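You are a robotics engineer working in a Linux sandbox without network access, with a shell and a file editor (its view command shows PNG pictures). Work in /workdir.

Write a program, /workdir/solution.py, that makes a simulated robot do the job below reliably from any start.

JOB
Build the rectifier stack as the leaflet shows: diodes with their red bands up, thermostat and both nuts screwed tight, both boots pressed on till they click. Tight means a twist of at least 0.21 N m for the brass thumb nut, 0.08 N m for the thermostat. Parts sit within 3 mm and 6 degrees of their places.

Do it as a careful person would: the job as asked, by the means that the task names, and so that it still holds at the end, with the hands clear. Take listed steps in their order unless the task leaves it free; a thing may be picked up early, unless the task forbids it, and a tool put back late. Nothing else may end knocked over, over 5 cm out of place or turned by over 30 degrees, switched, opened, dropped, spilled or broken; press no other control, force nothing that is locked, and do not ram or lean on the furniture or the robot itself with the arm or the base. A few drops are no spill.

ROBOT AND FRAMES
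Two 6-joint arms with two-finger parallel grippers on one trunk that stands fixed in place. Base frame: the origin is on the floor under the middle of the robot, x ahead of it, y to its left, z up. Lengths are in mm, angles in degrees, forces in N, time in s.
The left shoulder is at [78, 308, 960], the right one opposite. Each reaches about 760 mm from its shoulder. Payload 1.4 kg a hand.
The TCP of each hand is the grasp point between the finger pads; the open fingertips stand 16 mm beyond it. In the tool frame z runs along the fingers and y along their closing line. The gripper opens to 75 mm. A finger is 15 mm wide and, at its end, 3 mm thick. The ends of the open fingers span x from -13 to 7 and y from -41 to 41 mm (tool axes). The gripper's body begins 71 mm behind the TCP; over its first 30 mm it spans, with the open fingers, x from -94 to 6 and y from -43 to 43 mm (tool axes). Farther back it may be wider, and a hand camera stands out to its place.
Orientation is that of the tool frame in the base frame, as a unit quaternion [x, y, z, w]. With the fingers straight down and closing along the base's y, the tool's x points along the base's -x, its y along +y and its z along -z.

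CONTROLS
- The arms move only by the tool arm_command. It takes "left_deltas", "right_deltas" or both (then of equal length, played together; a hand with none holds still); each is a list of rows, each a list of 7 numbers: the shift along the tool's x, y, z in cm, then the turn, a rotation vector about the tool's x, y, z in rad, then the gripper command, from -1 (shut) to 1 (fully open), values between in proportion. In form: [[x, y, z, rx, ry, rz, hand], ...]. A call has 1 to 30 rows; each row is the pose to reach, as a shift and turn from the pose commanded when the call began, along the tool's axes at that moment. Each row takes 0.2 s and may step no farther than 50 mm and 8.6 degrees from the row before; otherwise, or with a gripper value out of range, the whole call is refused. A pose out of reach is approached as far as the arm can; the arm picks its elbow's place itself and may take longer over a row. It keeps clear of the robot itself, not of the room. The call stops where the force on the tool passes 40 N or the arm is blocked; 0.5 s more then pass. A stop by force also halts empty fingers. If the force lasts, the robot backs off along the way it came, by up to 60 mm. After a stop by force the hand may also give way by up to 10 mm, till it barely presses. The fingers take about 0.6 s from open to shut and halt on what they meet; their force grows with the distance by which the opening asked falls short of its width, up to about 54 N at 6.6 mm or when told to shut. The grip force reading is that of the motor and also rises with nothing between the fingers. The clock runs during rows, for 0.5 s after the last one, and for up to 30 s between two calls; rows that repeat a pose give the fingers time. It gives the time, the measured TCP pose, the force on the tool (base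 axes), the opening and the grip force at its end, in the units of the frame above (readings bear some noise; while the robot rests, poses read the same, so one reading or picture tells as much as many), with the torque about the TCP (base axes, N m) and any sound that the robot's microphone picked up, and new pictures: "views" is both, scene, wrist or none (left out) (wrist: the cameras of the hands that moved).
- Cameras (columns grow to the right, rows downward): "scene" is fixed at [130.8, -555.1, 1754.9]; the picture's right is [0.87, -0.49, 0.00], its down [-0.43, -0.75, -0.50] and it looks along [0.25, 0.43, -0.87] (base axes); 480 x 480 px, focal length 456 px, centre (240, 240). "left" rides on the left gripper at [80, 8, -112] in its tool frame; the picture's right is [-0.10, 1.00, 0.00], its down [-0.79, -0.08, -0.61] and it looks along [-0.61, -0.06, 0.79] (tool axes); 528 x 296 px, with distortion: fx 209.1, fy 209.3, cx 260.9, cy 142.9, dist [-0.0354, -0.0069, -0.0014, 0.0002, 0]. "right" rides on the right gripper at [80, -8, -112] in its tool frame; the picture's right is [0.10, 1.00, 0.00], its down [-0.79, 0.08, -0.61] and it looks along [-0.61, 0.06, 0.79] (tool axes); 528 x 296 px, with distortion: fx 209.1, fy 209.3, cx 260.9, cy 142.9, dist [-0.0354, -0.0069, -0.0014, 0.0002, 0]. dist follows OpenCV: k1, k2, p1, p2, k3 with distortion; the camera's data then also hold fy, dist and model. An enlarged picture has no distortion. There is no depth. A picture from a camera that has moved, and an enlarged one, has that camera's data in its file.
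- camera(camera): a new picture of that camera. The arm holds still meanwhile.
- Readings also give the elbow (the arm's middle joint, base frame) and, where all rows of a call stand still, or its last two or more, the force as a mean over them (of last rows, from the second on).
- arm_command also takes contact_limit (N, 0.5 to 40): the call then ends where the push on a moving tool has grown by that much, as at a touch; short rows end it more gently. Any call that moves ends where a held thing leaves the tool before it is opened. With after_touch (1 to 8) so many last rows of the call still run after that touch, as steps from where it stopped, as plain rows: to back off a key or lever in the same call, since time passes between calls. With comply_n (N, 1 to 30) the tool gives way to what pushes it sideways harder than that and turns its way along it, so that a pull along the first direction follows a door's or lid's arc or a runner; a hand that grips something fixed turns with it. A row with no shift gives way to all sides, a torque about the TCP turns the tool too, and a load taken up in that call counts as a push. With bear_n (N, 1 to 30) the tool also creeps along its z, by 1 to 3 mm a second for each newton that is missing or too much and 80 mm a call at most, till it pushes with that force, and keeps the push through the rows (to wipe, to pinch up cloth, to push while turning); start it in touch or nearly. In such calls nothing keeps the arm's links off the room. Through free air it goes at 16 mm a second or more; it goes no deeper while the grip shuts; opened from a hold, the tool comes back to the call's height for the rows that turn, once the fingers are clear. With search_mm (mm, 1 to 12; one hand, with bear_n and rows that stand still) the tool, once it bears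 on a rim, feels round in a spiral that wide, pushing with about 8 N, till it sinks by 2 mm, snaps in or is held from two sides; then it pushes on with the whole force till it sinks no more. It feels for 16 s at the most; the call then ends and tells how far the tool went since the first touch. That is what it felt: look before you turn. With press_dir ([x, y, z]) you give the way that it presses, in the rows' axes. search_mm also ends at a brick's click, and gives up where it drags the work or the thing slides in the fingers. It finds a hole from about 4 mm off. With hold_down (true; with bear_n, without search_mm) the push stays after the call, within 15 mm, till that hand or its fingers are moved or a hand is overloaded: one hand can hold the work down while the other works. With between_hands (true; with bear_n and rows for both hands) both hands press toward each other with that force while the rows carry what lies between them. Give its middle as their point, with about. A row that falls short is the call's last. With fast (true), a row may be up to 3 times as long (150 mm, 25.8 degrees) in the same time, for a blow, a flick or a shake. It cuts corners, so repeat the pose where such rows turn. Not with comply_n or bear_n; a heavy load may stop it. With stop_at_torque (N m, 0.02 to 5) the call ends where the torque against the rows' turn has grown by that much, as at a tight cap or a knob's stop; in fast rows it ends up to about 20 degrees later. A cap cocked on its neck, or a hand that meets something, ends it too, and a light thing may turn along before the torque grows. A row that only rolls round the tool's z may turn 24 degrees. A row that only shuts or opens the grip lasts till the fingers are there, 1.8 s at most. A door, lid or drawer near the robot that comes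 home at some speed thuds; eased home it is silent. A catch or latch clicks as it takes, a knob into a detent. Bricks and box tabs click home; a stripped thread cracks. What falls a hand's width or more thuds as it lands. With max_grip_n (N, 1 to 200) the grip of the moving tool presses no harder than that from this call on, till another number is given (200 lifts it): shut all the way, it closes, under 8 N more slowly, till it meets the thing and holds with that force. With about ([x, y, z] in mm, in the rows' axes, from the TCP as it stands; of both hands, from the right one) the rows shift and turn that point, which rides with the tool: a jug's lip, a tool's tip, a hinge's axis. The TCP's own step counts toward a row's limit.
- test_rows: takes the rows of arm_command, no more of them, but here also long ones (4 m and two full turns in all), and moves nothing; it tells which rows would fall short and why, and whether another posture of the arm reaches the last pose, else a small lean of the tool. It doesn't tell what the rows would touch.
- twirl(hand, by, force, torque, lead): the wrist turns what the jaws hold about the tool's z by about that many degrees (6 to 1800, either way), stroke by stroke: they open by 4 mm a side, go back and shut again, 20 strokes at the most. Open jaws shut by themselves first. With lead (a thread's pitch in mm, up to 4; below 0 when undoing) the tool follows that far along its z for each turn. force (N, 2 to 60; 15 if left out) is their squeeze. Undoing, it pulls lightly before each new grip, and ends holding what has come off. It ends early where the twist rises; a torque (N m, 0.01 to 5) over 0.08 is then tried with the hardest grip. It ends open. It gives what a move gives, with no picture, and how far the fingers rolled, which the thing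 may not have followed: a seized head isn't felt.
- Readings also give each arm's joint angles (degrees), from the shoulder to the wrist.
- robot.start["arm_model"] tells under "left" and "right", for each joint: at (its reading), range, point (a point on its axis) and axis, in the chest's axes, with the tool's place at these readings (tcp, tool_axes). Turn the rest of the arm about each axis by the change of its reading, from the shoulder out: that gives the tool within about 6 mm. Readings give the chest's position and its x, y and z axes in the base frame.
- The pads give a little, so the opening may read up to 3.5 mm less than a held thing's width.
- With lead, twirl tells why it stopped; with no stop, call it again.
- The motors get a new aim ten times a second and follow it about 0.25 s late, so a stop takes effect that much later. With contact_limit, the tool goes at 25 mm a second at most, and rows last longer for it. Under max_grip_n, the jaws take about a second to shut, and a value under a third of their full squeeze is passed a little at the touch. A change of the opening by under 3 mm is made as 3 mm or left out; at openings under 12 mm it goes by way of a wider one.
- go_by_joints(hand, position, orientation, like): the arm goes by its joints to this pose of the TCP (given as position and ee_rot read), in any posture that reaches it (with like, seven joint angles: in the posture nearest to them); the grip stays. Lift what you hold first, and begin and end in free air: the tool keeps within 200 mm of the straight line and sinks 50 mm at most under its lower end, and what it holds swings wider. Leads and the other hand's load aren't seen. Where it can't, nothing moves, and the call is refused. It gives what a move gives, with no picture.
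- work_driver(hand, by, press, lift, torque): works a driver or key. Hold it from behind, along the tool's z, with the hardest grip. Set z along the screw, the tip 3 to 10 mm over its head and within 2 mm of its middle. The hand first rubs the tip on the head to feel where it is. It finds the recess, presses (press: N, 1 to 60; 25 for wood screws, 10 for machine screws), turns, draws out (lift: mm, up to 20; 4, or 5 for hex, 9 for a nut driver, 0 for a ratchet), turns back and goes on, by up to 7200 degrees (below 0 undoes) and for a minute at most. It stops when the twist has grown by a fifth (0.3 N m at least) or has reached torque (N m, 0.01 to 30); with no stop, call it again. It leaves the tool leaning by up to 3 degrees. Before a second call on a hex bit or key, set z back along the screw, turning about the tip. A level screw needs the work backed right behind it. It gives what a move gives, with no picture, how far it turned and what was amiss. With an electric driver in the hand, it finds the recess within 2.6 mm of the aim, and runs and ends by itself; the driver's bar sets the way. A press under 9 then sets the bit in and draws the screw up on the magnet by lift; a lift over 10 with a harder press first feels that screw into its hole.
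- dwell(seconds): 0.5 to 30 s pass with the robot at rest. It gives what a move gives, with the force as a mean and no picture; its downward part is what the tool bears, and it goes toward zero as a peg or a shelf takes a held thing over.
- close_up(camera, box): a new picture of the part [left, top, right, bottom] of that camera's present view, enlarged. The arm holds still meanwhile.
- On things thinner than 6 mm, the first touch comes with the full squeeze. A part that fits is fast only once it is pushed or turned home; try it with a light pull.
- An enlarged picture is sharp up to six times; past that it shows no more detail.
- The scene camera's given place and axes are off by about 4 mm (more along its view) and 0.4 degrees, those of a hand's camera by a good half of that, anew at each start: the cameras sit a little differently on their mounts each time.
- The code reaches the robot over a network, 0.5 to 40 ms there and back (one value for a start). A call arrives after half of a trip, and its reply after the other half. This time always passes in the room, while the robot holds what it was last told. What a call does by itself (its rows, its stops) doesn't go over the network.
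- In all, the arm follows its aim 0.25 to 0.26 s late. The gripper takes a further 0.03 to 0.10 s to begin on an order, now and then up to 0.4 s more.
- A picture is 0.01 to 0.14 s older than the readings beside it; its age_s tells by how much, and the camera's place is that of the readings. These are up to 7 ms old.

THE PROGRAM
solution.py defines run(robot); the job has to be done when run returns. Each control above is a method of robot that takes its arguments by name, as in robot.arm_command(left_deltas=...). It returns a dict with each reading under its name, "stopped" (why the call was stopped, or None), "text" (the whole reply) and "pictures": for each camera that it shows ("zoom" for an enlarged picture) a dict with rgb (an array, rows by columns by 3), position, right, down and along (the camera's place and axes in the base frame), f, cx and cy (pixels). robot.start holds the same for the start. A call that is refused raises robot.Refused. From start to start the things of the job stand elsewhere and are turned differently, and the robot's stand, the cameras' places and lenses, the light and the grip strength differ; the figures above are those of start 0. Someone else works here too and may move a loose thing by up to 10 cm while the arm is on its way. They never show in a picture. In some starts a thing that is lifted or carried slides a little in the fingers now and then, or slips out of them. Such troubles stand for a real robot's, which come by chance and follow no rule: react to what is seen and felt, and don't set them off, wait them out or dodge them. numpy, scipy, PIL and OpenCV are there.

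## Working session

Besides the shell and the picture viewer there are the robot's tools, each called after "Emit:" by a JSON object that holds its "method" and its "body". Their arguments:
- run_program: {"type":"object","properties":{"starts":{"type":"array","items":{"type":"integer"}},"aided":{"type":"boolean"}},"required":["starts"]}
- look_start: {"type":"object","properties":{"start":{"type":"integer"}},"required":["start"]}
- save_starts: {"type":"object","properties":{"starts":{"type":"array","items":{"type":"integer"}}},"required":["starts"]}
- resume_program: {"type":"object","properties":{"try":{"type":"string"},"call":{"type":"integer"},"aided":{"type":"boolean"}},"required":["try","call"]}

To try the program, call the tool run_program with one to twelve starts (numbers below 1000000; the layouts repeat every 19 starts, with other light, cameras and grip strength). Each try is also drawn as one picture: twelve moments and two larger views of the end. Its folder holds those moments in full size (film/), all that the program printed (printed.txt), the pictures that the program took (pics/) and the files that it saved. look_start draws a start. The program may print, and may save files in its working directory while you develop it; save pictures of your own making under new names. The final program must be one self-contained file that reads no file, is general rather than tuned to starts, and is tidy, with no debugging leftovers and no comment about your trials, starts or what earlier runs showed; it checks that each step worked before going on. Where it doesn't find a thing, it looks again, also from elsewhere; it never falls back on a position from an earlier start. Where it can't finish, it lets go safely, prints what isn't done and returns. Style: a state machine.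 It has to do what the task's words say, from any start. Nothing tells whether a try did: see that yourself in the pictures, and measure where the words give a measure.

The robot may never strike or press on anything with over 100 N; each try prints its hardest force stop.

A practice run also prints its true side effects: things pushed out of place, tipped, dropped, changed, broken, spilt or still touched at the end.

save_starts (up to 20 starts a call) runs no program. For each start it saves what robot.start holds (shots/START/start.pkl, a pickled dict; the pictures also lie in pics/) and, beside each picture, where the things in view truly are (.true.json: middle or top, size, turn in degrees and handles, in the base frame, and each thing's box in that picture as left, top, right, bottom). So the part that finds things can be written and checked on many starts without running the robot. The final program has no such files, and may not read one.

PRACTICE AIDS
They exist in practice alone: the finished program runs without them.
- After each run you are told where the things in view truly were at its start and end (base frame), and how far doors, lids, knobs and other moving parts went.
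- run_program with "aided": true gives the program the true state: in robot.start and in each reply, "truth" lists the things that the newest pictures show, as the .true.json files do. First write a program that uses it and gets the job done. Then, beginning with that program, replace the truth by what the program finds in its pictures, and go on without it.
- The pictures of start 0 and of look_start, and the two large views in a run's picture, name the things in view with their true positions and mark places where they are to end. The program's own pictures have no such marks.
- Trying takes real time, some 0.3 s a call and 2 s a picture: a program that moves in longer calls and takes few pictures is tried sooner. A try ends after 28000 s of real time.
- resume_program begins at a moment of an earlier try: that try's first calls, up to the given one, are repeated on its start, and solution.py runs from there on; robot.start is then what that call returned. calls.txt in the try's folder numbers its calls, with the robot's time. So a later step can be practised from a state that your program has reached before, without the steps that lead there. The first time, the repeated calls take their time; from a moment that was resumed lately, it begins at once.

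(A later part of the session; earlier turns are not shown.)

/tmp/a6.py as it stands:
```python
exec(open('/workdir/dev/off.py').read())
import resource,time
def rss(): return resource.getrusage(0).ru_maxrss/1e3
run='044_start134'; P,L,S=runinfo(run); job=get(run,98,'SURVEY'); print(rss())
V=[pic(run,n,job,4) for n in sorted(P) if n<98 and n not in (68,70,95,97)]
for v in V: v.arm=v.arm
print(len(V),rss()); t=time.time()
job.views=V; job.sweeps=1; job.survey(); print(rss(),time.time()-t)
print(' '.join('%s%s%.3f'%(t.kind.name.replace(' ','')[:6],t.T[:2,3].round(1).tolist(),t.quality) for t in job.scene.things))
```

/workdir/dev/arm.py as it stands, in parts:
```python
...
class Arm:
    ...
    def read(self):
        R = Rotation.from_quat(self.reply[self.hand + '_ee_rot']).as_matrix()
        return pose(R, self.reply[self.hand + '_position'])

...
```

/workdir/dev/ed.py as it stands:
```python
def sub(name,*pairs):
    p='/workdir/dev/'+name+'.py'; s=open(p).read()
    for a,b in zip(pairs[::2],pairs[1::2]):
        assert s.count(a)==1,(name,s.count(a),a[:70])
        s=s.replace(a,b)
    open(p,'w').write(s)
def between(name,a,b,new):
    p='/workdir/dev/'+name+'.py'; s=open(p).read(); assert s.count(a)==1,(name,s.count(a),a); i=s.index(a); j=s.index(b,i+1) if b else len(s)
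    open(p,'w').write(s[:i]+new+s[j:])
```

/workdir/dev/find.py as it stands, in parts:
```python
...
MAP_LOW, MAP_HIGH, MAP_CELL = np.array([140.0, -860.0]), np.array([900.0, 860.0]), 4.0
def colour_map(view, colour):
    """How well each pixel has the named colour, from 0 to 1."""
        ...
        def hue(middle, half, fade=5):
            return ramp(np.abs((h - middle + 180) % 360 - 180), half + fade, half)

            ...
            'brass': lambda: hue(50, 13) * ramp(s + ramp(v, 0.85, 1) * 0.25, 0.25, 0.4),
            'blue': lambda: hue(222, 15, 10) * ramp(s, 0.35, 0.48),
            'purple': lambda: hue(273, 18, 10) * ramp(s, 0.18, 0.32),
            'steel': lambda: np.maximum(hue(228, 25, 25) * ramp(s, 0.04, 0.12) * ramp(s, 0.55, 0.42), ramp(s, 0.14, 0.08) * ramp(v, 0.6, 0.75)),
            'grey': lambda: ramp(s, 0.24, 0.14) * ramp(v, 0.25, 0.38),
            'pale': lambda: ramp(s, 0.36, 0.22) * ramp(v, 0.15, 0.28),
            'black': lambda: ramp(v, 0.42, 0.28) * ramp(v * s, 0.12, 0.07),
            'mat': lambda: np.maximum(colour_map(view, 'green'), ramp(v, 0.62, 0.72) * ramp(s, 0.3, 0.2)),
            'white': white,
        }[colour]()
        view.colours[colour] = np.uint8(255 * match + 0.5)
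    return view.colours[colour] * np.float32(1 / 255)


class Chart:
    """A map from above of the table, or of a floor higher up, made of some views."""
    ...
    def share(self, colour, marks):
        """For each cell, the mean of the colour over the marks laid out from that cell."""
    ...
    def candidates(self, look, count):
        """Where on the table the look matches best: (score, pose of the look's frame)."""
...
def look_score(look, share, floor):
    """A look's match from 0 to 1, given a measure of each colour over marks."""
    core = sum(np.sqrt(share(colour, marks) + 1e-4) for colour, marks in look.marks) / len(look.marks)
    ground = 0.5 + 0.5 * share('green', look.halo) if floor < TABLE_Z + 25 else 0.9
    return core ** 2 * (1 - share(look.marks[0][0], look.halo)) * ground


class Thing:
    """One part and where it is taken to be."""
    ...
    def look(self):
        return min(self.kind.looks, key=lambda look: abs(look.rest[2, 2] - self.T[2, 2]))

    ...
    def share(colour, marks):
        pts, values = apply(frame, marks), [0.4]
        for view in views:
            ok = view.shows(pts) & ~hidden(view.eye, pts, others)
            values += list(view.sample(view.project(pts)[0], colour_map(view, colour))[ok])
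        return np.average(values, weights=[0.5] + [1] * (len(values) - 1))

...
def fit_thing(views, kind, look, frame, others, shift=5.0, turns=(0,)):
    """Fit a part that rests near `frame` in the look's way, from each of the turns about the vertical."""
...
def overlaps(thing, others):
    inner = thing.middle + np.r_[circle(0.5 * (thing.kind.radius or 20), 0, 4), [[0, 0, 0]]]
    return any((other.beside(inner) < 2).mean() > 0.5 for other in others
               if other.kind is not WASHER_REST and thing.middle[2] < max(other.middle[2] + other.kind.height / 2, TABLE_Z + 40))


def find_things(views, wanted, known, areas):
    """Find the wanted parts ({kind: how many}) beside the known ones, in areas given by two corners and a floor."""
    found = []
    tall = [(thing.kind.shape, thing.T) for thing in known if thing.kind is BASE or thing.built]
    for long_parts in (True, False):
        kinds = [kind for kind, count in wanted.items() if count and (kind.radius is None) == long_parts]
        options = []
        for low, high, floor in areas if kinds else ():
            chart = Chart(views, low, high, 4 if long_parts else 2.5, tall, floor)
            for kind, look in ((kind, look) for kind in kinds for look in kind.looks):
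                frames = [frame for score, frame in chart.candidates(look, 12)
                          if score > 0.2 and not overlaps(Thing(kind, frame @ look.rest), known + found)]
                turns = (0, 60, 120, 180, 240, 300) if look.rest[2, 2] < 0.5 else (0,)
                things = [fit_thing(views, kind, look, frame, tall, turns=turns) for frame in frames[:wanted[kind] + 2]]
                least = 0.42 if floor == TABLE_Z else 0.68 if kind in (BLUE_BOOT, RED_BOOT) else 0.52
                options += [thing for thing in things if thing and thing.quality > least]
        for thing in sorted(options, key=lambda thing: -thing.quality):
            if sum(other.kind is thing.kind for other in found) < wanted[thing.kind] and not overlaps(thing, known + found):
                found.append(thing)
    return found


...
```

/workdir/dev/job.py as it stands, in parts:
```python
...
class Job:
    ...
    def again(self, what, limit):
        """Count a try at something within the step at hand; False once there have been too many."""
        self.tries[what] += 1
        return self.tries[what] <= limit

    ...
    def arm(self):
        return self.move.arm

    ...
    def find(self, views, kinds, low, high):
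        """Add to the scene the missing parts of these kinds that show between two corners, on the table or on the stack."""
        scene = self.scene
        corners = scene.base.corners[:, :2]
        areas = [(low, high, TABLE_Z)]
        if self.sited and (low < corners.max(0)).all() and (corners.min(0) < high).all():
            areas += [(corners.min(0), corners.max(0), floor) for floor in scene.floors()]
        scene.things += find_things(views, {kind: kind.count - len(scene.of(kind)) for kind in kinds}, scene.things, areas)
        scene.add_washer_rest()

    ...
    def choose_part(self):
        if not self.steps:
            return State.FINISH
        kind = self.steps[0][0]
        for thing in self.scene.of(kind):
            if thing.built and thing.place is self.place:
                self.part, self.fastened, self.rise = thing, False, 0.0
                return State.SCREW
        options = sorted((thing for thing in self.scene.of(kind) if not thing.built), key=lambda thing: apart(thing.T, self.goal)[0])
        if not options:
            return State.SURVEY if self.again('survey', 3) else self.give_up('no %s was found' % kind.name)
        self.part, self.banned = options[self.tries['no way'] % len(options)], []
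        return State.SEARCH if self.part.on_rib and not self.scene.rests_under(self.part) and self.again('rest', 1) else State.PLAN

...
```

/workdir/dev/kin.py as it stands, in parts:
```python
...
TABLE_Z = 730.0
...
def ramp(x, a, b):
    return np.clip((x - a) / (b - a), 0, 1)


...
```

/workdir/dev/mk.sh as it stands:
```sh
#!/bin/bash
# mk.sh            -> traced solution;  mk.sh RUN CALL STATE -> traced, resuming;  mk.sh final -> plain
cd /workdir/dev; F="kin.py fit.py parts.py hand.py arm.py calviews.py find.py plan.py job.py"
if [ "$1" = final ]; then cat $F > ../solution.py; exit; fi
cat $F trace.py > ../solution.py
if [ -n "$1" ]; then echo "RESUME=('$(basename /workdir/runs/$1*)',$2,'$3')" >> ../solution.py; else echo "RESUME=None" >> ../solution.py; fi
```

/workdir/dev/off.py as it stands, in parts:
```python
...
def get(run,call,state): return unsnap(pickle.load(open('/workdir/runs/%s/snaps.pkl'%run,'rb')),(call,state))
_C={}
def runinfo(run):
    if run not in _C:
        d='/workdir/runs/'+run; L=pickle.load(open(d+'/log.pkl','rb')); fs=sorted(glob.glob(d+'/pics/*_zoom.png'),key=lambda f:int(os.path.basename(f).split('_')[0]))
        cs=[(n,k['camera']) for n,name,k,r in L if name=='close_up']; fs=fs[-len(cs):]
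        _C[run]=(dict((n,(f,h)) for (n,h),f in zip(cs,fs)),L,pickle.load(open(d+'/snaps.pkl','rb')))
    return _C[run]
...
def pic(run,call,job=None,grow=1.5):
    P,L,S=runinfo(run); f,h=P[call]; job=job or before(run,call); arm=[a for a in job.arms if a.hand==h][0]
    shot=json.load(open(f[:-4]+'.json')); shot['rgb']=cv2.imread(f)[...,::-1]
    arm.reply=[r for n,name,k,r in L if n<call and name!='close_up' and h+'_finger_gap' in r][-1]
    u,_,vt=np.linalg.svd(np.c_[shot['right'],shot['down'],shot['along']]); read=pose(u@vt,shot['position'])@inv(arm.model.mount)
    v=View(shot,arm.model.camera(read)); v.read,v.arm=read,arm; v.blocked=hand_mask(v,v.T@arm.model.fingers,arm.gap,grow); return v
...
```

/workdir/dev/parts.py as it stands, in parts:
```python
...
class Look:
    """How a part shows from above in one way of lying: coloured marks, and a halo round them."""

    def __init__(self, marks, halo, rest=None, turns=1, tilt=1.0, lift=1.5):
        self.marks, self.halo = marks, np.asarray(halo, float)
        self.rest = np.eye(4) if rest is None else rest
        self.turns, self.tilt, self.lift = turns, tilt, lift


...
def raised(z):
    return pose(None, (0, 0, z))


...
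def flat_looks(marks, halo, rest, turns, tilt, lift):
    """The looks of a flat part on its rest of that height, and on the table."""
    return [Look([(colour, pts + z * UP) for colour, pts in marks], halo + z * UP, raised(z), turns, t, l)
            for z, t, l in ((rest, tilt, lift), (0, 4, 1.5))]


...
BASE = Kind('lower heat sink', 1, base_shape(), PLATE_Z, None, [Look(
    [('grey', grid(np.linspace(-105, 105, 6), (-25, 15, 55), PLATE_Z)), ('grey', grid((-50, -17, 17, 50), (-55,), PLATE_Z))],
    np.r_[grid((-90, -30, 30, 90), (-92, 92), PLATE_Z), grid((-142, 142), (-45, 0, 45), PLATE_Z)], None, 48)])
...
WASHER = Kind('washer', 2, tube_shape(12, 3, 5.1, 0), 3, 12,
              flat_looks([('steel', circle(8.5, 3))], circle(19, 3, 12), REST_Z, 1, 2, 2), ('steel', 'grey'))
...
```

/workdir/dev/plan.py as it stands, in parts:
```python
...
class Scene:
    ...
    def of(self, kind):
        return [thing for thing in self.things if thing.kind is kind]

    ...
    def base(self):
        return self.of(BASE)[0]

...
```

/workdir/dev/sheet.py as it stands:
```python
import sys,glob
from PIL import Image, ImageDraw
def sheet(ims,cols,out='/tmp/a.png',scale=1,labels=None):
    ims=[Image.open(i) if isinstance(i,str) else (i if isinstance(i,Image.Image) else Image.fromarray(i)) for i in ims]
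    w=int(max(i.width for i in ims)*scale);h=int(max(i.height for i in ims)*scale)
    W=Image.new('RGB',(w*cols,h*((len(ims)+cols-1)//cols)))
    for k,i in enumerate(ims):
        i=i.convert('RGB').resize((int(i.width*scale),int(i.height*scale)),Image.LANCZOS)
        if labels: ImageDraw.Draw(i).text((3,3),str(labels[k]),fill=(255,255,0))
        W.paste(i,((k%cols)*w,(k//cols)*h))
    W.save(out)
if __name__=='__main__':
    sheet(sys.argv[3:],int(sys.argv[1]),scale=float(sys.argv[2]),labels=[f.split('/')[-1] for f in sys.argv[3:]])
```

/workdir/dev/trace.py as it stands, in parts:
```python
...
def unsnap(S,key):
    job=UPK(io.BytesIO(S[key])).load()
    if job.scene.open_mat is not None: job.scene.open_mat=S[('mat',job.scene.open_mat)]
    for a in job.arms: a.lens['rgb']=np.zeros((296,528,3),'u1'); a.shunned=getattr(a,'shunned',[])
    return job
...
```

```bash
cd /workdir/dev; cat > /tmp/b4.py <<'E'
exec(open('/workdir/dev/off.py').read())
for d in sorted(glob.glob('/workdir/runs/04[2345]_start*')):
    if d.endswith('.link') or not os.path.exists(d+'/log.pkl'): continue
    run=os.path.basename(d); P,L,S=runinfo(run)
    ks=[k for k in S if k[1]=='SURVEY']; k=ks[0]
    job=get(run,*k); after=unsnap(S,[q for q in S if q[1]=='SITE_BASE'][0])
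    true=[t.T[:3,3] for t in after.scene.of(WASHER)]
    V=[pic(run,n,job,4) for n in sorted(P) if n<k[0]]
    V=[v for v in V if v.f<900 and abs(v.arm.gap)<10 or True]
    V=[v for v,n in zip(V,[n for n in sorted(P) if n<k[0]]) if [r for m,name,kk,r in L if m==n-1][0].get(P[n][1]+'_finger_gap',0)<10]
    ch=Chart(V,MAP_LOW,MAP_HIGH,2.5,[(BASE.shape,job.scene.base.T)],TABLE_Z)
    out=[]
    for score,frame in ch.candidates(WASHER.looks[0],12):
        if score<0.2 or overlaps(Thing(WASHER,frame@WASHER.looks[0].rest),[t for t in after.scene.things if t.kind.radius is None]): continue
        t=fit_thing(V,WASHER,WASHER.looks[0],frame,[(BASE.shape,job.scene.base.T)])
        ok=any(np.linalg.norm(frame[:2,3]-p[:2])<10 for p in true)
        out.append('%s%.2f/%.2f'%('*'*ok,score,t.quality if t else 0))
        if len(out)==6: break
    print(run,len(V),' '.join(out),'| old',[round(float(t.quality),2) for t in after.scene.of(WASHER)],flush=True)
    _C.clear()
E
timeout 550 python3 /tmp/b4.py
```

```text
042_start133 37 *0.58/0.61 *0.50/0.59 0.43/0.10 0.42/0.13 0.40/0.12 0.37/0.11 | old [0.61, 0.59]
042_start138 36 *0.58/0.69 *0.52/0.66 0.33/0.19 0.31/0.17 0.31/0.24 0.30/0.19 | old [0.7, 0.65]
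042_start146 37 *0.59/0.66 *0.52/0.65 0.28/0.15 0.26/0.08 0.25/0.10 0.25/0.10 | old [0.66, 0.65]
042_start158 36 *0.49/0.60 *0.46/0.53 0.28/0.12 0.26/0.17 0.25/0.21 0.25/0.12 | old [0.61, 0.58]
043_start135 36 *0.58/0.65 *0.54/0.67 0.31/0.14 0.30/0.17 0.28/0.00 0.28/0.13 | old [0.67, 0.65]
043_start140 36 *0.57/0.63 *0.55/0.50 0.41/0.11 0.39/0.12 0.37/0.15 0.33/0.12 | old [0.63, 0.51]
043_start141 36 0.50/0.15 *0.48/0.50 *0.46/0.54 0.43/0.10 0.40/0.16 0.39/0.09 | old [0.56, 0.53]
043_start151 36 *0.56/0.69 *0.49/0.63 0.43/0.10 0.40/0.11 0.38/0.14 0.32/0.13 | old [0.69, 0.63]
044_start134 36 *0.64/0.70 *0.54/0.67 0.38/0.12 0.29/0.06 0.23/0.23 0.22/0.32 | old [0.7, 0.67]
044_start150 36 *0.54/0.66 *0.45/0.57 0.34/0.13 0.30/0.13 0.25/0.16 0.24/0.25 | old [0.66, 0.57]
045_start136 36 *0.58/0.63 *0.50/0.57 0.39/0.07 0.33/0.09 0.31/0.13 0.28/0.12 | old [0.64, 0.59]
045_start142 36 *0.53/0.53 *0.52/0.56 0.28/0.10 0.26/0.13 0.25/0.11 0.25/0.09 | old [0.57, 0.56]
045_start143 36 *0.55/0.61 *0.52/0.60 0.45/0.09 0.44/0.12 0.41/0.16 0.36/0.22 | old [0.62, 0.6]
045_start147 36 *0.57/0.62 *0.47/0.58 0.37/0.11 0.37/0.13 0.31/0.12 0.31/0.27 | old [0.63, 0.6]
045_start148 36 0.38/0.37 0.36/0.41 0.31/0.26 0.27/0.23 0.27/0.22 0.26/0.12 | old []
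045_start149 36 0.47/0.10 *0.40/0.50 *0.37/0.50 0.34/0.12 0.33/0.25 0.30/0.06 | old [0.5, 0.5]
045_start159 36 *0.59/0.64 *0.54/0.54 0.41/0.12 0.41/0.17 0.37/0.11 0.35/0.16 | old [0.64, 0.54]
045_start170 36 *0.55/0.63 *0.48/0.61 0.35/0.10 0.33/0.11 0.32/0.13 0.31/0.16 | old [0.63, 0.62]
```

```bash
cd /workdir/dev; cat > /tmp/e.py <<'E'
exec(open('/workdir/dev/ed.py').read())
sub('find',"""            'white': white,
""","""            'bed': lambda: np.maximum(colour_map(view, 'green'), hue(24, 9) * ramp(s, 0.35, 0.5)),
            'white': white,
""","share('green', look.halo)","share(look.ground, look.halo)",
'''def find_things(views, wanted, known, areas):
    """Find the wanted parts ({kind: how many}) beside the known ones, in areas given by two corners and a floor."""''',
'''def find_things(views, wanted, known, areas, lenience):
    """Find the wanted parts ({kind: how many}) beside the known ones, in areas given by two corners and a floor."""''',
"frames[:wanted[kind] + 2]]","frames[:wanted[kind] + (4 if kind is WASHER or lenience[kind] else 2)]]",
"thing.quality > least]","thing.quality > least - lenience[kind]]")
sub('parts','''coloured marks, and a halo round them."""

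    def __init__(self, marks, halo, rest=None, turns=1, tilt=1.0, lift=1.5):
        self.marks, self.halo = marks, np.asarray(halo, float)''','''coloured marks, and a halo of the ground's colour round them."""

    def __init__(self, marks, halo, rest=None, turns=1, tilt=1.0, lift=1.5, ground='green'):
        self.marks, self.halo, self.ground = marks, np.asarray(halo, float), ground''',"raised(z), turns, t, l)","raised(z), turns, t, l, 'bed')")
sub('job',"""        scene.things += find_things(views, {kind: kind.count - len(scene.of(kind)) for kind in kinds}, scene.things, areas)
""","""        lenience = Counter({self.steps[0][0]: 0.05 * max(self.tries['survey'] - 1, 0)})
        scene.things += find_things(views, {kind: kind.count - len(scene.of(kind)) for kind in kinds}, scene.things, areas, lenience)
""","self.again('survey', 3)","self.again('survey', 4)")
E
python3 /tmp/e.py; sed -i "s/04\[2345\]_start/04[35]_start/" /tmp/b4.py; timeout 500 python3 /tmp/b4.py; python3 /tmp/a6.py
```

```text
043_start135 36 *0.68/0.77 *0.66/0.70 0.31/0.14 0.30/0.17 0.28/0.00 0.28/0.13 | old [0.67, 0.65]
043_start140 36 *0.70/0.54 *0.68/0.68 0.41/0.11 0.39/0.12 0.37/0.15 0.33/0.12 | old [0.63, 0.51]
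043_start141 36 *0.56/0.59 *0.54/0.52 0.50/0.15 0.43/0.10 0.40/0.16 0.39/0.09 | old [0.56, 0.53]
043_start151 36 *0.67/0.73 *0.64/0.72 0.43/0.10 0.40/0.11 0.38/0.14 0.33/0.30 | old [0.69, 0.63]
045_start136 36 *0.68/0.67 *0.66/0.66 0.39/0.07 0.33/0.09 0.31/0.13 0.28/0.12 | old [0.64, 0.59]
045_start142 36 *0.66/0.63 *0.63/0.59 0.28/0.10 0.26/0.13 0.25/0.11 0.25/0.09 | old [0.57, 0.56]
045_start143 36 *0.66/0.67 *0.64/0.65 0.45/0.09 0.44/0.12 0.41/0.17 0.37/0.22 | old [0.62, 0.6]
045_start147 36 *0.65/0.66 *0.63/0.68 0.37/0.11 0.37/0.13 0.31/0.12 0.31/0.32 | old [0.63, 0.6]
045_start148 36 0.48/0.46 0.44/0.39 0.31/0.26 0.27/0.23 0.27/0.22 0.26/0.12 | old []
045_start149 36 *0.48/0.57 0.47/0.10 *0.45/0.53 0.34/0.12 0.34/0.25 0.30/0.06 | old [0.5, 0.5]
045_start159 36 *0.68/0.68 *0.66/0.60 0.41/0.12 0.41/0.17 0.37/0.11 0.35/0.16 | old [0.64, 0.54]
045_start170 36 *0.65/0.67 *0.62/0.69 0.35/0.10 0.33/0.11 0.32/0.13 0.31/0.16 | old [0.63, 0.62]
99.836
37 195.648
381.7 16.782939434051514
lowerh[336.8, 195.9]0.000 locato[616.8, 188.1]0.810 upperb[342.5, -109.9]0.787 upperh[629.3, 446.6]0.676 lowerb[544.2, 506.4]0.657 nut[582.4, -348.4]0.878 collar[525.0, 150.1]0.858 nut[315.6, -288.8]0.854 sleeve[506.1, 195.7]0.835 diode[261.6, 368.1]0.796 bluebo[314.7, 482.6]0.773 diode[398.3, 325.3]0.772 collar[574.0, -13.7]0.764 thermo[528.6, 72.0]0.764 diode[354.6, 413.1]0.763 washer[524.8, -318.0]0.752 washer[473.6, -328.2]0.746 redboo[319.4, 561.7]0.682 sleeve[723.5, -76.6]0.667 washer[499.2, -323.1]0.000
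```

```bash
cd /workdir/dev; ./mk.sh
```

```text
(no output)
```

Emit:
{"method": "run_program", "body": {"starts": [185,186,187,178,173,175,182,183]}}

```text
start 185: the program ran to its end; ended at 1330 s after 634 calls; force stops 0; side effects: none; picture: runs/048_start185/film.png
truly, at the start (base frame, mm): lower heat sink middle [498.0, 107.0, 785.0], turned -86.0 degrees; lower bus bar middle [542.0, 371.0, 752.0], turned -85.0 degrees; upper bus bar middle [551.0, -225.0, 752.0], turned -90.0 degrees; diode locator middle [665.0, 149.0, 745.0], turned -86.0 degrees; disc diode middle [406.0, 576.0, 740.0], turned -110.0 degrees; disc diode middle [386.0, 334.0, 740.0], turned 79.0 degrees; disc diode middle [274.0, 169.0, 740.0], turned -32.0 degrees; upper heat sink middle [753.0, 413.0, 748.0], turned 172.0 degrees; stud sleeve middle [445.0, -143.0, 748.0], turned 36.0 degrees; insulating collar middle [394.0, -418.0, 734.0], turned 16.0 degrees; thrust washer middle [623.0, -376.0, 743.0], turned -120.0 degrees; stud sleeve middle [405.0, -198.0, 748.0], turned -155.0 degrees; insulating collar middle [602.0, -66.0, 734.0], turned -145.0 degrees; thrust washer middle [668.0, -402.0, 743.0], turned -120.0 degrees; blue terminal boot middle [612.0, 546.0, 739.0], turned 79.0 degrees; red terminal boot middle [298.0, 442.0, 739.0], turned -116.0 degrees
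truly, at the end (base frame, mm): lower heat sink middle [379.0, 101.0, 785.0], turned -42.0 degrees; lower bus bar middle [355.0, 76.0, 785.0], turned -42.0 degrees; upper bus bar middle [356.0, 76.0, 809.0], turned -42.0 degrees; diode locator middle [378.0, 101.0, 782.0], turned 138.0 degrees; disc diode middle [417.0, 66.0, 789.0], turned 163.0 degrees; disc diode middle [377.0, 102.0, 789.0], turned 52.0 degrees; disc diode middle [338.0, 138.0, 789.0], turned 16.0 degrees; upper heat sink middle [377.0, 101.0, 821.0], turned 138.0 degrees; stud sleeve middle [306.0, 166.0, 793.0], turned 127.0 degrees; insulating collar middle [450.0, 36.0, 817.0], turned 33.0 degrees; thrust washer middle [256.0, 98.0, 731.0], turned -16.0 degrees; stud sleeve middle [450.0, 36.0, 793.0], turned -166.0 degrees; insulating collar middle [307.0, 165.0, 817.0], turned -38.0 degrees; thrust washer middle [668.0, -401.0, 743.0], turned -120.0 degrees; blue terminal boot middle [612.0, 546.0, 739.0], turned 79.0 degrees; red terminal boot middle [298.0, 442.0, 739.0], turned -116.0 degrees
Stopped: there is no room to put down the washer.
Not done: washer, nut, blue boot, red boot

start 186: the program ran to its end; ended at 1807 s after 919 calls; force stops 0; side effects: none; picture: runs/048_start186/film.png
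truly, at the start (base frame, mm): lower heat sink middle [361.0, -146.0, 785.0], turned -20.0 degrees; lower bus bar middle [543.0, 129.0, 752.0], turned -97.0 degrees; upper bus bar middle [520.0, -421.0, 759.0], turned 2.0 degrees; diode locator middle [635.0, -181.0, 745.0], turned -80.0 degrees; disc diode middle [403.0, 350.0, 740.0], turned -76.0 degrees; disc diode middle [322.0, 5.0, 740.0], turned -70.0 degrees; disc diode middle [292.0, 208.0, 740.0], turned -178.0 degrees; upper heat sink middle [789.0, 199.0, 748.0], turned 124.0 degrees; stud sleeve middle [289.0, -563.0, 748.0], turned -50.0 degrees; insulating collar middle [494.0, -661.0, 734.0], turned -79.0 degrees; thrust washer middle [554.0, -644.0, 743.0], turned -82.0 degrees; stud sleeve middle [383.0, -605.0, 748.0], turned 59.0 degrees; insulating collar middle [698.0, -332.0, 734.0], turned 48.0 degrees; thrust washer middle [606.0, -638.0, 743.0], turned -82.0 degrees; blue terminal boot middle [482.0, 302.0, 739.0], turned 50.0 degrees; red terminal boot middle [666.0, 195.0, 739.0], turned 150.0 degrees
truly, at the end (base frame, mm): lower heat sink middle [354.0, -74.0, 785.0], turned -44.0 degrees; lower bus bar middle [330.0, -98.0, 785.0], turned -44.0 degrees; upper bus bar middle [330.0, -98.0, 809.0], turned -44.0 degrees; diode locator middle [353.0, -73.0, 782.0], turned 136.0 degrees; disc diode middle [315.0, -36.0, 789.0], turned -179.0 degrees; disc diode middle [390.0, -110.0, 789.0], turned 35.0 degrees; disc diode middle [353.0, -73.0, 789.0], turned -176.0 degrees; upper heat sink middle [353.0, -73.0, 821.0], turned 136.0 degrees; stud sleeve middle [284.0, -6.0, 793.0], turned 102.0 degrees; insulating collar middle [423.0, -141.0, 817.0], turned -47.0 degrees; thrust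 washer middle [284.0, -6.0, 822.0], turned 47.0 degrees; stud sleeve middle [423.0, -141.0, 793.0], turned 147.0 degrees; thrust washer middle [548.0, -593.0, 731.0], turned -72.0 degrees; blue terminal boot middle [482.0, 302.0, 739.0], turned 50.0 degrees; red terminal boot middle [666.0, 195.0, 739.0], turned 150.0 degrees; brass thumb nut middle [544.0, -202.0, 737.0], turned -136.0 degrees
Stopped: there is no room to put down the washer.
Not done: washer, nut, blue boot, red boot

start 187: the program ran to its end; ended at 1726 s after 809 calls; force stops 0; side effects: none; picture: runs/048_start187/film.png
truly, at the start (base frame, mm): lower heat sink middle [404.0, -81.0, 785.0], turned 18.0 degrees; lower bus bar middle [524.0, 357.0, 751.0], turned -89.0 degrees; upper bus bar middle [580.0, -293.0, 752.0], turned -161.0 degrees; diode locator middle [644.0, -59.0, 745.0], turned -92.0 degrees; disc diode middle [565.0, 103.0, 740.0], turned -64.0 degrees; disc diode middle [406.0, 168.0, 740.0], turned 46.0 degrees; disc diode middle [401.0, 396.0, 740.0], turned 68.0 degrees; upper heat sink middle [752.0, 356.0, 748.0], turned -69.0 degrees; stud sleeve middle [366.0, -222.0, 748.0], turned 171.0 degrees; insulating collar middle [477.0, -275.0, 734.0], turned -85.0 degrees; thrust washer middle [629.0, -528.0, 743.0], turned -95.0 degrees; stud sleeve middle [284.0, -270.0, 748.0], turned -23.0 degrees; insulating collar middle [586.0, -209.0, 734.0], turned -14.0 degrees; thrust washer middle [681.0, -533.0, 743.0], turned -95.0 degrees; blue terminal boot middle [423.0, 101.0, 739.0], turned 178.0 degrees; red terminal boot middle [279.0, 292.0, 739.0], turned -98.0 degrees
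truly, at the end (base frame, mm): lower heat sink middle [337.0, -48.0, 785.0], turned 39.0 degrees; lower bus bar middle [359.0, -75.0, 785.0], turned 38.0 degrees; upper bus bar middle [358.0, -74.0, 809.0], turned 38.0 degrees; diode locator middle [337.0, -48.0, 782.0], turned 38.0 degrees; disc diode middle [337.0, -47.0, 789.0], turned -6.0 degrees; disc diode middle [379.0, -14.0, 789.0], turned -88.0 degrees; upper heat sink middle [337.0, -47.0, 821.0], turned 38.0 degrees; stud sleeve middle [261.0, -108.0, 793.0], turned -153.0 degrees; insulating collar middle [260.0, -108.0, 817.0], turned -35.0 degrees; thrust washer middle [260.0, -108.0, 822.0], turned 74.0 degrees; stud sleeve middle [413.0, 12.0, 793.0], turned -85.0 degrees; insulating collar middle [412.0, 12.0, 816.0], turned 7.0 degrees; blue terminal boot middle [342.0, -145.0, 791.0], turned -70.0 degrees; red terminal boot middle [430.0, -74.0, 814.0], turned -70.0 degrees; brass thumb nut middle [261.0, -109.0, 831.0], turned -69.0 degrees; brass thumb nut middle [413.0, 12.0, 830.0], turned 85.0 degrees
The rectifier stack is built.

start 178: the program ran to its end; ended at 1841 s after 855 calls; force stops 0; side effects: none; picture: runs/048_start178/film.png
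truly, at the start (base frame, mm): lower heat sink middle [495.0, 85.0, 785.0], turned -90.0 degrees; lower bus bar middle [563.0, 405.0, 752.0], turned -104.0 degrees; upper bus bar middle [555.0, -346.0, 747.0], turned -12.0 degrees; diode locator middle [675.0, 63.0, 745.0], turned -89.0 degrees; disc diode middle [293.0, 161.0, 740.0], turned -124.0 degrees; disc diode middle [603.0, 234.0, 740.0], turned -83.0 degrees; disc diode middle [376.0, 65.0, 740.0], turned -68.0 degrees; upper heat sink middle [736.0, 453.0, 748.0], turned 83.0 degrees; stud sleeve middle [585.0, -70.0, 748.0], turned 2.0 degrees; insulating collar middle [302.0, -52.0, 734.0], turned -158.0 degrees; thrust washer middle [438.0, -435.0, 743.0], turned -55.0 degrees; stud sleeve middle [252.0, -240.0, 748.0], turned -81.0 degrees; insulating collar middle [248.0, -19.0, 734.0], turned 77.0 degrees; thrust washer middle [481.0, -406.0, 743.0], turned -55.0 degrees; blue terminal boot middle [577.0, 575.0, 739.0], turned -145.0 degrees; red terminal boot middle [268.0, 411.0, 739.0], turned -177.0 degrees
truly, at the end (base frame, mm): lower heat sink middle [406.0, 25.0, 785.0], turned -52.0 degrees; lower bus bar middle [380.0, 4.0, 785.0], turned -52.0 degrees; upper bus bar middle [380.0, 4.0, 809.0], turned -52.0 degrees; diode locator middle [406.0, 25.0, 782.0], turned 128.0 degrees; disc diode middle [407.0, 25.0, 789.0], turned -73.0 degrees; disc diode middle [374.0, 67.0, 789.0], turned -137.0 degrees; disc diode middle [439.0, -17.0, 789.0], turned -170.0 degrees; upper heat sink middle [406.0, 25.0, 821.0], turned -52.0 degrees; insulating collar middle [465.0, -52.0, 816.0], turned 85.0 degrees; thrust washer middle [466.0, -51.0, 822.0], turned -38.0 degrees; stud sleeve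 middle [466.0, -52.0, 793.0], turned -131.0 degrees; insulating collar middle [347.0, 102.0, 817.0], turned 110.0 degrees; blue terminal boot middle [310.0, 22.0, 791.0], turned -130.0 degrees; red terminal boot middle [378.0, -67.0, 814.0], turned -165.0 degrees; brass thumb nut middle [347.0, 102.0, 831.0], turned -125.0 degrees; brass thumb nut middle [465.0, -52.0, 830.0], turned -160.0 degrees
The rectifier stack is built.

start 173: the program ran to its end; ended at 1732 s after 823 calls; force stops 0; side effects: none; picture: runs/048_start173/film.png
truly, at the start (base frame, mm): lower heat sink middle [387.0, -81.0, 785.0], turned 3.0 degrees; lower bus bar middle [538.0, 231.0, 752.0], turned -87.0 degrees; upper bus bar middle [375.0, -385.0, 747.0], turned 165.0 degrees; diode locator middle [657.0, -60.0, 745.0], turned -77.0 degrees; disc diode middle [506.0, 403.0, 740.0], turned 152.0 degrees; disc diode middle [311.0, 178.0, 740.0], turned 144.0 degrees; disc diode middle [237.0, 316.0, 740.0], turned 146.0 degrees; upper heat sink middle [757.0, 346.0, 748.0], turned -82.0 degrees; stud sleeve middle [447.0, -249.0, 748.0], turned -160.0 degrees; insulating collar middle [635.0, -598.0, 734.0], turned 177.0 degrees; thrust washer middle [531.0, -564.0, 743.0], turned -70.0 degrees; stud sleeve middle [636.0, -283.0, 748.0], turned -71.0 degrees; insulating collar middle [441.0, -567.0, 734.0], turned 84.0 degrees; thrust washer middle [580.0, -546.0, 743.0], turned -70.0 degrees; blue terminal boot middle [407.0, 268.0, 739.0], turned -32.0 degrees; red terminal boot middle [632.0, 105.0, 739.0], turned 98.0 degrees
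truly, at the end (base frame, mm): lower heat sink middle [350.0, -38.0, 785.0], turned -11.0 degrees; lower bus bar middle [344.0, -72.0, 785.0], turned -11.0 degrees; upper bus bar middle [344.0, -72.0, 809.0], turned -11.0 degrees; diode locator middle [351.0, -38.0, 782.0], turned -11.0 degrees; disc diode middle [402.0, -47.0, 789.0], turned 112.0 degrees; disc diode middle [351.0, -37.0, 789.0], turned -167.0 degrees; disc diode middle [298.0, -28.0, 789.0], turned -150.0 degrees; upper heat sink middle [351.0, -39.0, 821.0], turned -11.0 degrees; stud sleeve middle [255.0, -20.0, 793.0], turned -112.0 degrees; insulating collar middle [445.0, -56.0, 816.0], turned -171.0 degrees; thrust washer middle [255.0, -19.0, 822.0], turned 5.0 degrees; stud sleeve middle [446.0, -57.0, 793.0], turned -44.0 degrees; thrust washer middle [445.0, -56.0, 822.0], turned -10.0 degrees; blue terminal boot middle [281.0, -105.0, 791.0], turned 26.0 degrees; red terminal boot middle [391.0, -126.0, 814.0], turned -119.0 degrees; brass thumb nut middle [445.0, -56.0, 830.0], turned 64.0 degrees
The rectifier stack is built.

start 175: the program ran to its end; ended at 1715 s after 812 calls; force stops 0; side effects: none; picture: runs/048_start175/film.png
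truly, at the start (base frame, mm): lower heat sink middle [406.0, 220.0, 785.0], turned 114.0 degrees; lower bus bar middle [494.0, 500.0, 752.0], turned -92.0 degrees; upper bus bar middle [581.0, -158.0, 744.0], turned -17.0 degrees; diode locator middle [585.0, 217.0, 745.0], turned -80.0 degrees; disc diode middle [238.0, 655.0, 740.0], turned 171.0 degrees; disc diode middle [287.0, 567.0, 740.0], turned 129.0 degrees; disc diode middle [494.0, 679.0, 740.0], turned -67.0 degrees; upper heat sink middle [738.0, 589.0, 748.0], turned 137.0 degrees; stud sleeve middle [180.0, 52.0, 748.0], turned -116.0 degrees; insulating collar middle [529.0, 35.0, 734.0], turned -159.0 degrees; thrust washer middle [538.0, -317.0, 743.0], turned -59.0 degrees; stud sleeve middle [306.0, 29.0, 748.0], turned -86.0 degrees; insulating collar middle [399.0, -304.0, 734.0], turned 156.0 degrees; thrust washer middle [582.0, -290.0, 743.0], turned -59.0 degrees; blue terminal boot middle [194.0, 592.0, 739.0], turned 72.0 degrees; red terminal boot middle [609.0, 379.0, 739.0], turned -145.0 degrees
truly, at the end (base frame, mm): lower heat sink middle [341.0, 138.0, 785.0], turned 153.0 degrees; lower bus bar middle [356.0, 168.0, 785.0], turned 153.0 degrees; upper bus bar middle [356.0, 169.0, 809.0], turned 153.0 degrees; diode locator middle [341.0, 139.0, 782.0], turned 153.0 degrees; disc diode middle [387.0, 116.0, 789.0], turned 99.0 degrees; disc diode middle [340.0, 140.0, 789.0], turned 57.0 degrees; upper heat sink middle [342.0, 138.0, 821.0], turned 153.0 degrees; stud sleeve middle [255.0, 183.0, 793.0], turned -173.0 degrees; insulating collar middle [428.0, 94.0, 817.0], turned 169.0 degrees; thrust washer middle [255.0, 182.0, 822.0], turned 104.0 degrees; stud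 sleeve middle [427.0, 95.0, 793.0], turned -61.0 degrees; insulating collar middle [255.0, 182.0, 816.0], turned -146.0 degrees; thrust washer middle [427.0, 94.0, 822.0], turned 59.0 degrees; blue terminal boot middle [426.0, 183.0, 791.0], turned 102.0 degrees; red terminal boot middle [326.0, 234.0, 814.0], turned 105.0 degrees; brass thumb nut middle [428.0, 94.0, 831.0], turned -3.0 degrees
The rectifier stack is built.

start 182: the program ran to its end; ended at 2024 s after 939 calls; force stops 0; side effects: none; picture: runs/048_start182/film.png
truly, at the start (base frame, mm): lower heat sink middle [513.0, 81.0, 785.0], turned 87.0 degrees; lower bus bar middle [555.0, 384.0, 752.0], turned -90.0 degrees; upper bus bar middle [566.0, -373.0, 746.0], turned -6.0 degrees; diode locator middle [654.0, 60.0, 745.0], turned -84.0 degrees; disc diode middle [664.0, 253.0, 740.0], turned 150.0 degrees; disc diode middle [378.0, 343.0, 740.0], turned 82.0 degrees; disc diode middle [416.0, 259.0, 740.0], turned -7.0 degrees; upper heat sink middle [724.0, 506.0, 748.0], turned 107.0 degrees; stud sleeve middle [521.0, -78.0, 748.0], turned 149.0 degrees; insulating collar middle [354.0, -31.0, 734.0], turned -173.0 degrees; thrust washer middle [466.0, -411.0, 743.0], turned -62.0 degrees; stud sleeve middle [328.0, 29.0, 748.0], turned -17.0 degrees; thrust washer middle [512.0, -386.0, 743.0], turned -62.0 degrees; blue terminal boot middle [480.0, 573.0, 739.0], turned 138.0 degrees; red terminal boot middle [466.0, 509.0, 739.0], turned 19.0 degrees; brass thumb nut middle [288.0, -56.0, 737.0], turned -108.0 degrees
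truly, at the end (base frame, mm): lower heat sink middle [362.0, 34.0, 785.0], turned 148.0 degrees; lower bus bar middle [379.0, 63.0, 785.0], turned 148.0 degrees; upper bus bar middle [380.0, 63.0, 809.0], turned 148.0 degrees; diode locator middle [361.0, 34.0, 782.0], turned 148.0 degrees; disc diode middle [406.0, 7.0, 789.0], turned 64.0 degrees; disc diode middle [360.0, 34.0, 789.0], turned -85.0 degrees; upper heat sink middle [361.0, 34.0, 821.0], turned -32.0 degrees; stud sleeve middle [444.0, -17.0, 793.0], turned 159.0 degrees; insulating collar middle [444.0, -17.0, 817.0], turned 167.0 degrees; thrust washer middle [280.0, 85.0, 822.0], turned 35.0 degrees; stud sleeve middle [279.0, 85.0, 793.0], turned -65.0 degrees; thrust washer middle [445.0, -18.0, 822.0], turned -6.0 degrees; blue terminal boot middle [450.0, 71.0, 791.0], turned 87.0 degrees; red terminal boot middle [356.0, 131.0, 814.0], turned 72.0 degrees; brass thumb nut middle [445.0, -17.0, 831.0], turned -108.0 degrees; brass thumb nut middle [280.0, 85.0, 830.0], turned 55.0 degrees
The rectifier stack is built.

start 183: the program ran to its end; ended at 1741 s after 816 calls; force stops 0; side effects: none; picture: runs/048_start183/film.png
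truly, at the start (base frame, mm): lower heat sink middle [402.0, -93.0, 785.0], turned -1.0 degrees; lower bus bar middle [482.0, 153.0, 752.0], turned -114.0 degrees; upper bus bar middle [556.0, -569.0, 746.0], turned -93.0 degrees; diode locator middle [604.0, -175.0, 745.0], turned -107.0 degrees; disc diode middle [462.0, 408.0, 740.0], turned -144.0 degrees; disc diode middle [632.0, 381.0, 740.0], turned 159.0 degrees; disc diode middle [298.0, 260.0, 740.0], turned -82.0 degrees; upper heat sink middle [632.0, 177.0, 748.0], turned -94.0 degrees; stud sleeve middle [603.0, -423.0, 748.0], turned -164.0 degrees; insulating collar middle [286.0, -498.0, 734.0], turned 128.0 degrees; thrust washer middle [430.0, -595.0, 743.0], turned -92.0 degrees; stud sleeve middle [331.0, -330.0, 748.0], turned -6.0 degrees; thrust washer middle [482.0, -597.0, 743.0], turned -92.0 degrees; blue terminal boot middle [249.0, 85.0, 739.0], turned -128.0 degrees; red terminal boot middle [350.0, 144.0, 739.0], turned -2.0 degrees; brass thumb nut middle [412.0, -300.0, 737.0], turned 67.0 degrees
truly, at the end (base frame, mm): lower heat sink middle [347.0, -61.0, 785.0], turned -12.0 degrees; lower bus bar middle [340.0, -93.0, 785.0], turned -12.0 degrees; upper bus bar middle [341.0, -93.0, 809.0], turned -12.0 degrees; diode locator middle [347.0, -60.0, 782.0], turned 168.0 degrees; disc diode middle [295.0, -48.0, 789.0], turned 143.0 degrees; disc diode middle [398.0, -71.0, 789.0], turned 101.0 degrees; disc diode middle [347.0, -59.0, 789.0], turned 145.0 degrees; upper heat sink middle [347.0, -60.0, 821.0], turned 168.0 degrees; stud sleeve middle [442.0, -82.0, 793.0], turned -114.0 degrees; insulating collar middle [253.0, -40.0, 817.0], turned 82.0 degrees; insulating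 collar middle [442.0, -82.0, 816.0], turned 115.0 degrees; blue terminal boot middle [276.0, -124.0, 791.0], turned -63.0 degrees; red terminal boot middle [386.0, -149.0, 814.0], turned -164.0 degrees; brass thumb nut middle [253.0, -40.0, 831.0], turned 49.0 degrees; brass thumb nut middle [442.0, -82.0, 830.0], turned 150.0 degrees; thermostat middle [336.0, -113.0, 789.0], turned 166.0 degrees
The rectifier stack is built.
```

```bash
cd /workdir/dev; cat sum.sh; ./sum.sh '048*' | cut -c1-330
```

```text
#!/bin/bash
# one line per built part: the states that are out of the ordinary
for d in /workdir/runs/$1; do echo "== $(basename $d)"; python3 - $d $2 <<'P'
import sys,re
cur=[]; last=None; taps=0; part=''; allp=len(sys.argv)>2
def flush(n):
    global cur,taps
    if taps>(2 if part.split()[-1:] in(['bar'],['locator'],['sink']) else 1): cur.append('taps%d'%taps)
    if cur: print(' ',n,part+':',*cur)
    cur=[]; taps=0
for l in open(sys.argv[1]+'/trace.txt'):
    w=l.split()
    if not w: continue
    if w[0].isdigit():
        n,st=w[0],w[1]
        if st=='CHOOSE_PART' and last=='VERIFY': flush(n)
        if w[2:]: part=' '.join(w[2:])
        if st in('SURVEY','RECOVER','FIND_BASE') and int(n)>95 or st in('TOW','RAKE') or st=='SEARCH' and last not in('DRAG','RAKE'): cur.append(n+st[:5])
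        elif st=='PLAN' and last in('INSPECT','GRASP','VERIFY'): cur.append(n+last[:4]+'x')
        last=st
    elif w[0]=='.' and ('stopped' in l and 'torque' not in l or 'heard' in l and 'snap' not in l): cur.append(w[1]+w[3][:5]+':'+l[l.index('stopped' if 'stopped' in l else 'heard'):].split(':')[1][:22].strip())
    elif w[0]=='.' and len(w)>3 and w[3]=='insert': taps+=1
    elif w[0]=='move' and w[1] not in('build','rake'): cur.append(n+w[1][:3])
    elif w[0] in('TROUBLE','REFUSED','Traceback') and w[1]!='None': cur.append('!'+' '.join(w[1:])[:70])
    elif w[0]=='found' and not l.strip().endswith('[]'): cur.append(l[l.index('MISSING'):].strip())
    elif w[0]=='CHECK':
        v=[float(x) for x in re.findall(r'-?[\d.]+',l)]
        if allp or v[0]<.45 or abs(v[5])>2.5 or "NOT" in l: cur.append('CHECK'+' '.join(w[1:]))
    elif w[0]=='END': flush(''); print(' ',l.strip())
P
done
== 048_start173
  162 thermostat: 95TOW 108SEARC
  287 locator: 240rel
  390 upper bar: 342rel
  448 upper heat sink: 390dra 407rel 424INSPx
  472 collar: taps2
  509 collar: 472rel taps2
  531 washer: taps2
  553 washer: taps2
  699 nut: 609rel 627SEARC
  766 blue boot: 719rel CHECK0.76 152 [1.4 -1.4 0.54] -2.8 0.13
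  820 red boot: 766rel CHECK0.89 134 [0.46 -0.53 0.58] -3.0 0.18
  END 823 cpu 241.5
== 048_start175
  170 thermostat: 96SURVE 96TOW 107rel
  386 upper bar: 333rel 342GRASx 342rel
  480 upper heat sink: 386dra 393GRASx 393dra 400SEARC 410RAKE 423dra 439rel
  501 collar: taps2
  524 collar: taps2
  548 washer: taps2
  570 washer: taps2
  631 nut: taps3
  696 nut: CHECK0.62 135 [-0.03 -0.49 6.4] -3.2 0.46
  762 blue boot: 717rel CHECK0.90 155 [0.62 0.38 0.97] -3.4 0.37
  809 red boot: 762rel CHECK0.87 160 [0.50 -0.04 0.78] -3.4 0.40
  END 812 cpu 256.4
== 048_start178
  204 thermostat: 95rel 110rel 125TOW 137rel
  296 lower bar: 252dra
  341 locator: 296rel
  496 upper heat sink: 425dra 430SEARC 437dra 453rel
  517 collar: taps2
  541 collar: taps2
  561 washer: taps2
  581 washer: taps2
  726 nut: 645GRASx 651SEARC
  800 blue boot: 749INSPx 749rel CHECK0.89 154 [0.38 -0.09 1.4] -3.0 0.15
  852 red boot: 800rel CHECK0.88 133 [0.28 -0.24 0.93] -3.3 0.38
  END 855 cpu 304.7
== 048_start182
  229 thermostat: MISSING [collar] 95rel 111rel 127TOW 139TOW 149rel 155INSPx 155rel 175SEARC
  258 sleeve: taps3
  324 lower bar: 283dra
  368 locator: 324rel
  394 diode: taps4
  433 diode: taps3
  579 upper heat sink: 468dra 474INSPx 477INSPx 480INSPx 480dra 483SEARC 490dra 493SEARC 503RAKE 516dra 532rel
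  603 collar: taps2
  670 collar: 603SURVE taps2
  692 washer: taps2
  715 washer: taps4
  906 blue boot: 857rel CHECK0.85 153 [0.82 0.87 1.4] -4.1 0.23
  936 red boot: CHECK0.83 153 [0.39 -0.27 1.2] -4.0 0.22
  END 939 cpu 381.2
== 048_start183
  170 thermostat: MISSING [collar] 94TOW 105rel
  446 upper bar: 335dra 357INSPx !the lower heat sink is not where it was 368RECOV 375SURVE 421INSPx
  490 upper heat sink: 446rel 465INSPx
  513 collar: taps2
  535 collar: taps2
  556 washer: taps2
  580 washer: CHECK0.27 123 [-3.0 -2.0 3.4] 3.3 2.6 NOT taps2
  774 blue boot: 725rel CHECK0.81 129 [-0.48 1.1 0.48] -3.5 0.17
  813 red boot: CHECK0.74 136 [0.88 0.76 -0.08] -3.5 0.35
   red boot: !the lower heat sink is not where it was
  END 816 cpu 284.9
== 048_start185
  237 thermostat: 97SURVE 97rel 112rel 126TOW 142RAKE 155dra 171rel
  267 sleeve: taps3
  335 lower bar: 291dra
  387 locator: 335rel
  489 upper bar: 438rel 444INSPx 444rel
  546 upper heat sink: 489dra 505rel
  570 collar: taps2
  592 collar: taps2
   washer: !the washer is caught 619RECOV !there is no room to put down the washer 621RECOV !there is no room to put down the washer 622RECOV !there is no room to put down the washer 623RECOV !there is no room to put down the washer 624RECOV !there is no room to put down the washer 625RECOV !there is no room to put down the wash
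  END 634 cpu 247.7
== 048_start186
  190 thermostat: 94rel 111TOW 124rel
  317 locator: 272rel
  413 upper bar: 372dra 388INSPx
  578 upper heat sink: 413dra 418SEARC 428RAKE 444RAKE 460RAKE 476RAKE 492RAKE 508RAKE 521dra 537rel
  618 collar: 578rel taps2
  641 collar: taps2
  670 washer: 641SEARC taps2
   washer: 670SEARC 677SURVE MISSING [washer] 720SURVE MISSING [washer] 764SURVE 808SURVE 852SURVE 896rel !there is no room to put down the washer 906RECOV !there is no room to put down the washer 907RECOV !there is no room to put down the washer 908RECOV !there is no room to put down the washer 909RECOV !there is no room to put
  END 919 cpu 398.9
== 048_start187
  154 thermostat: 95TOW
  279 locator: 232rel
  336 diode: CHECK0.63 142 [-0.08 -1.0 -3.0] -3.0 0.50
  380 upper bar: 336rel
  438 upper heat sink: 380dra 398rel
  460 collar: taps2
  482 collar: taps2
  518 washer: 482rel taps2
  558 washer: 518rel taps2
  755 blue boot: 702rel CHECK0.89 156 [0.68 -0.92 1.9] -3.5 0.15
  806 red boot: 755rel CHECK0.86 150 [0.44 -0.74 1.3] -3.6 0.16
  END 809 cpu 245.7
```

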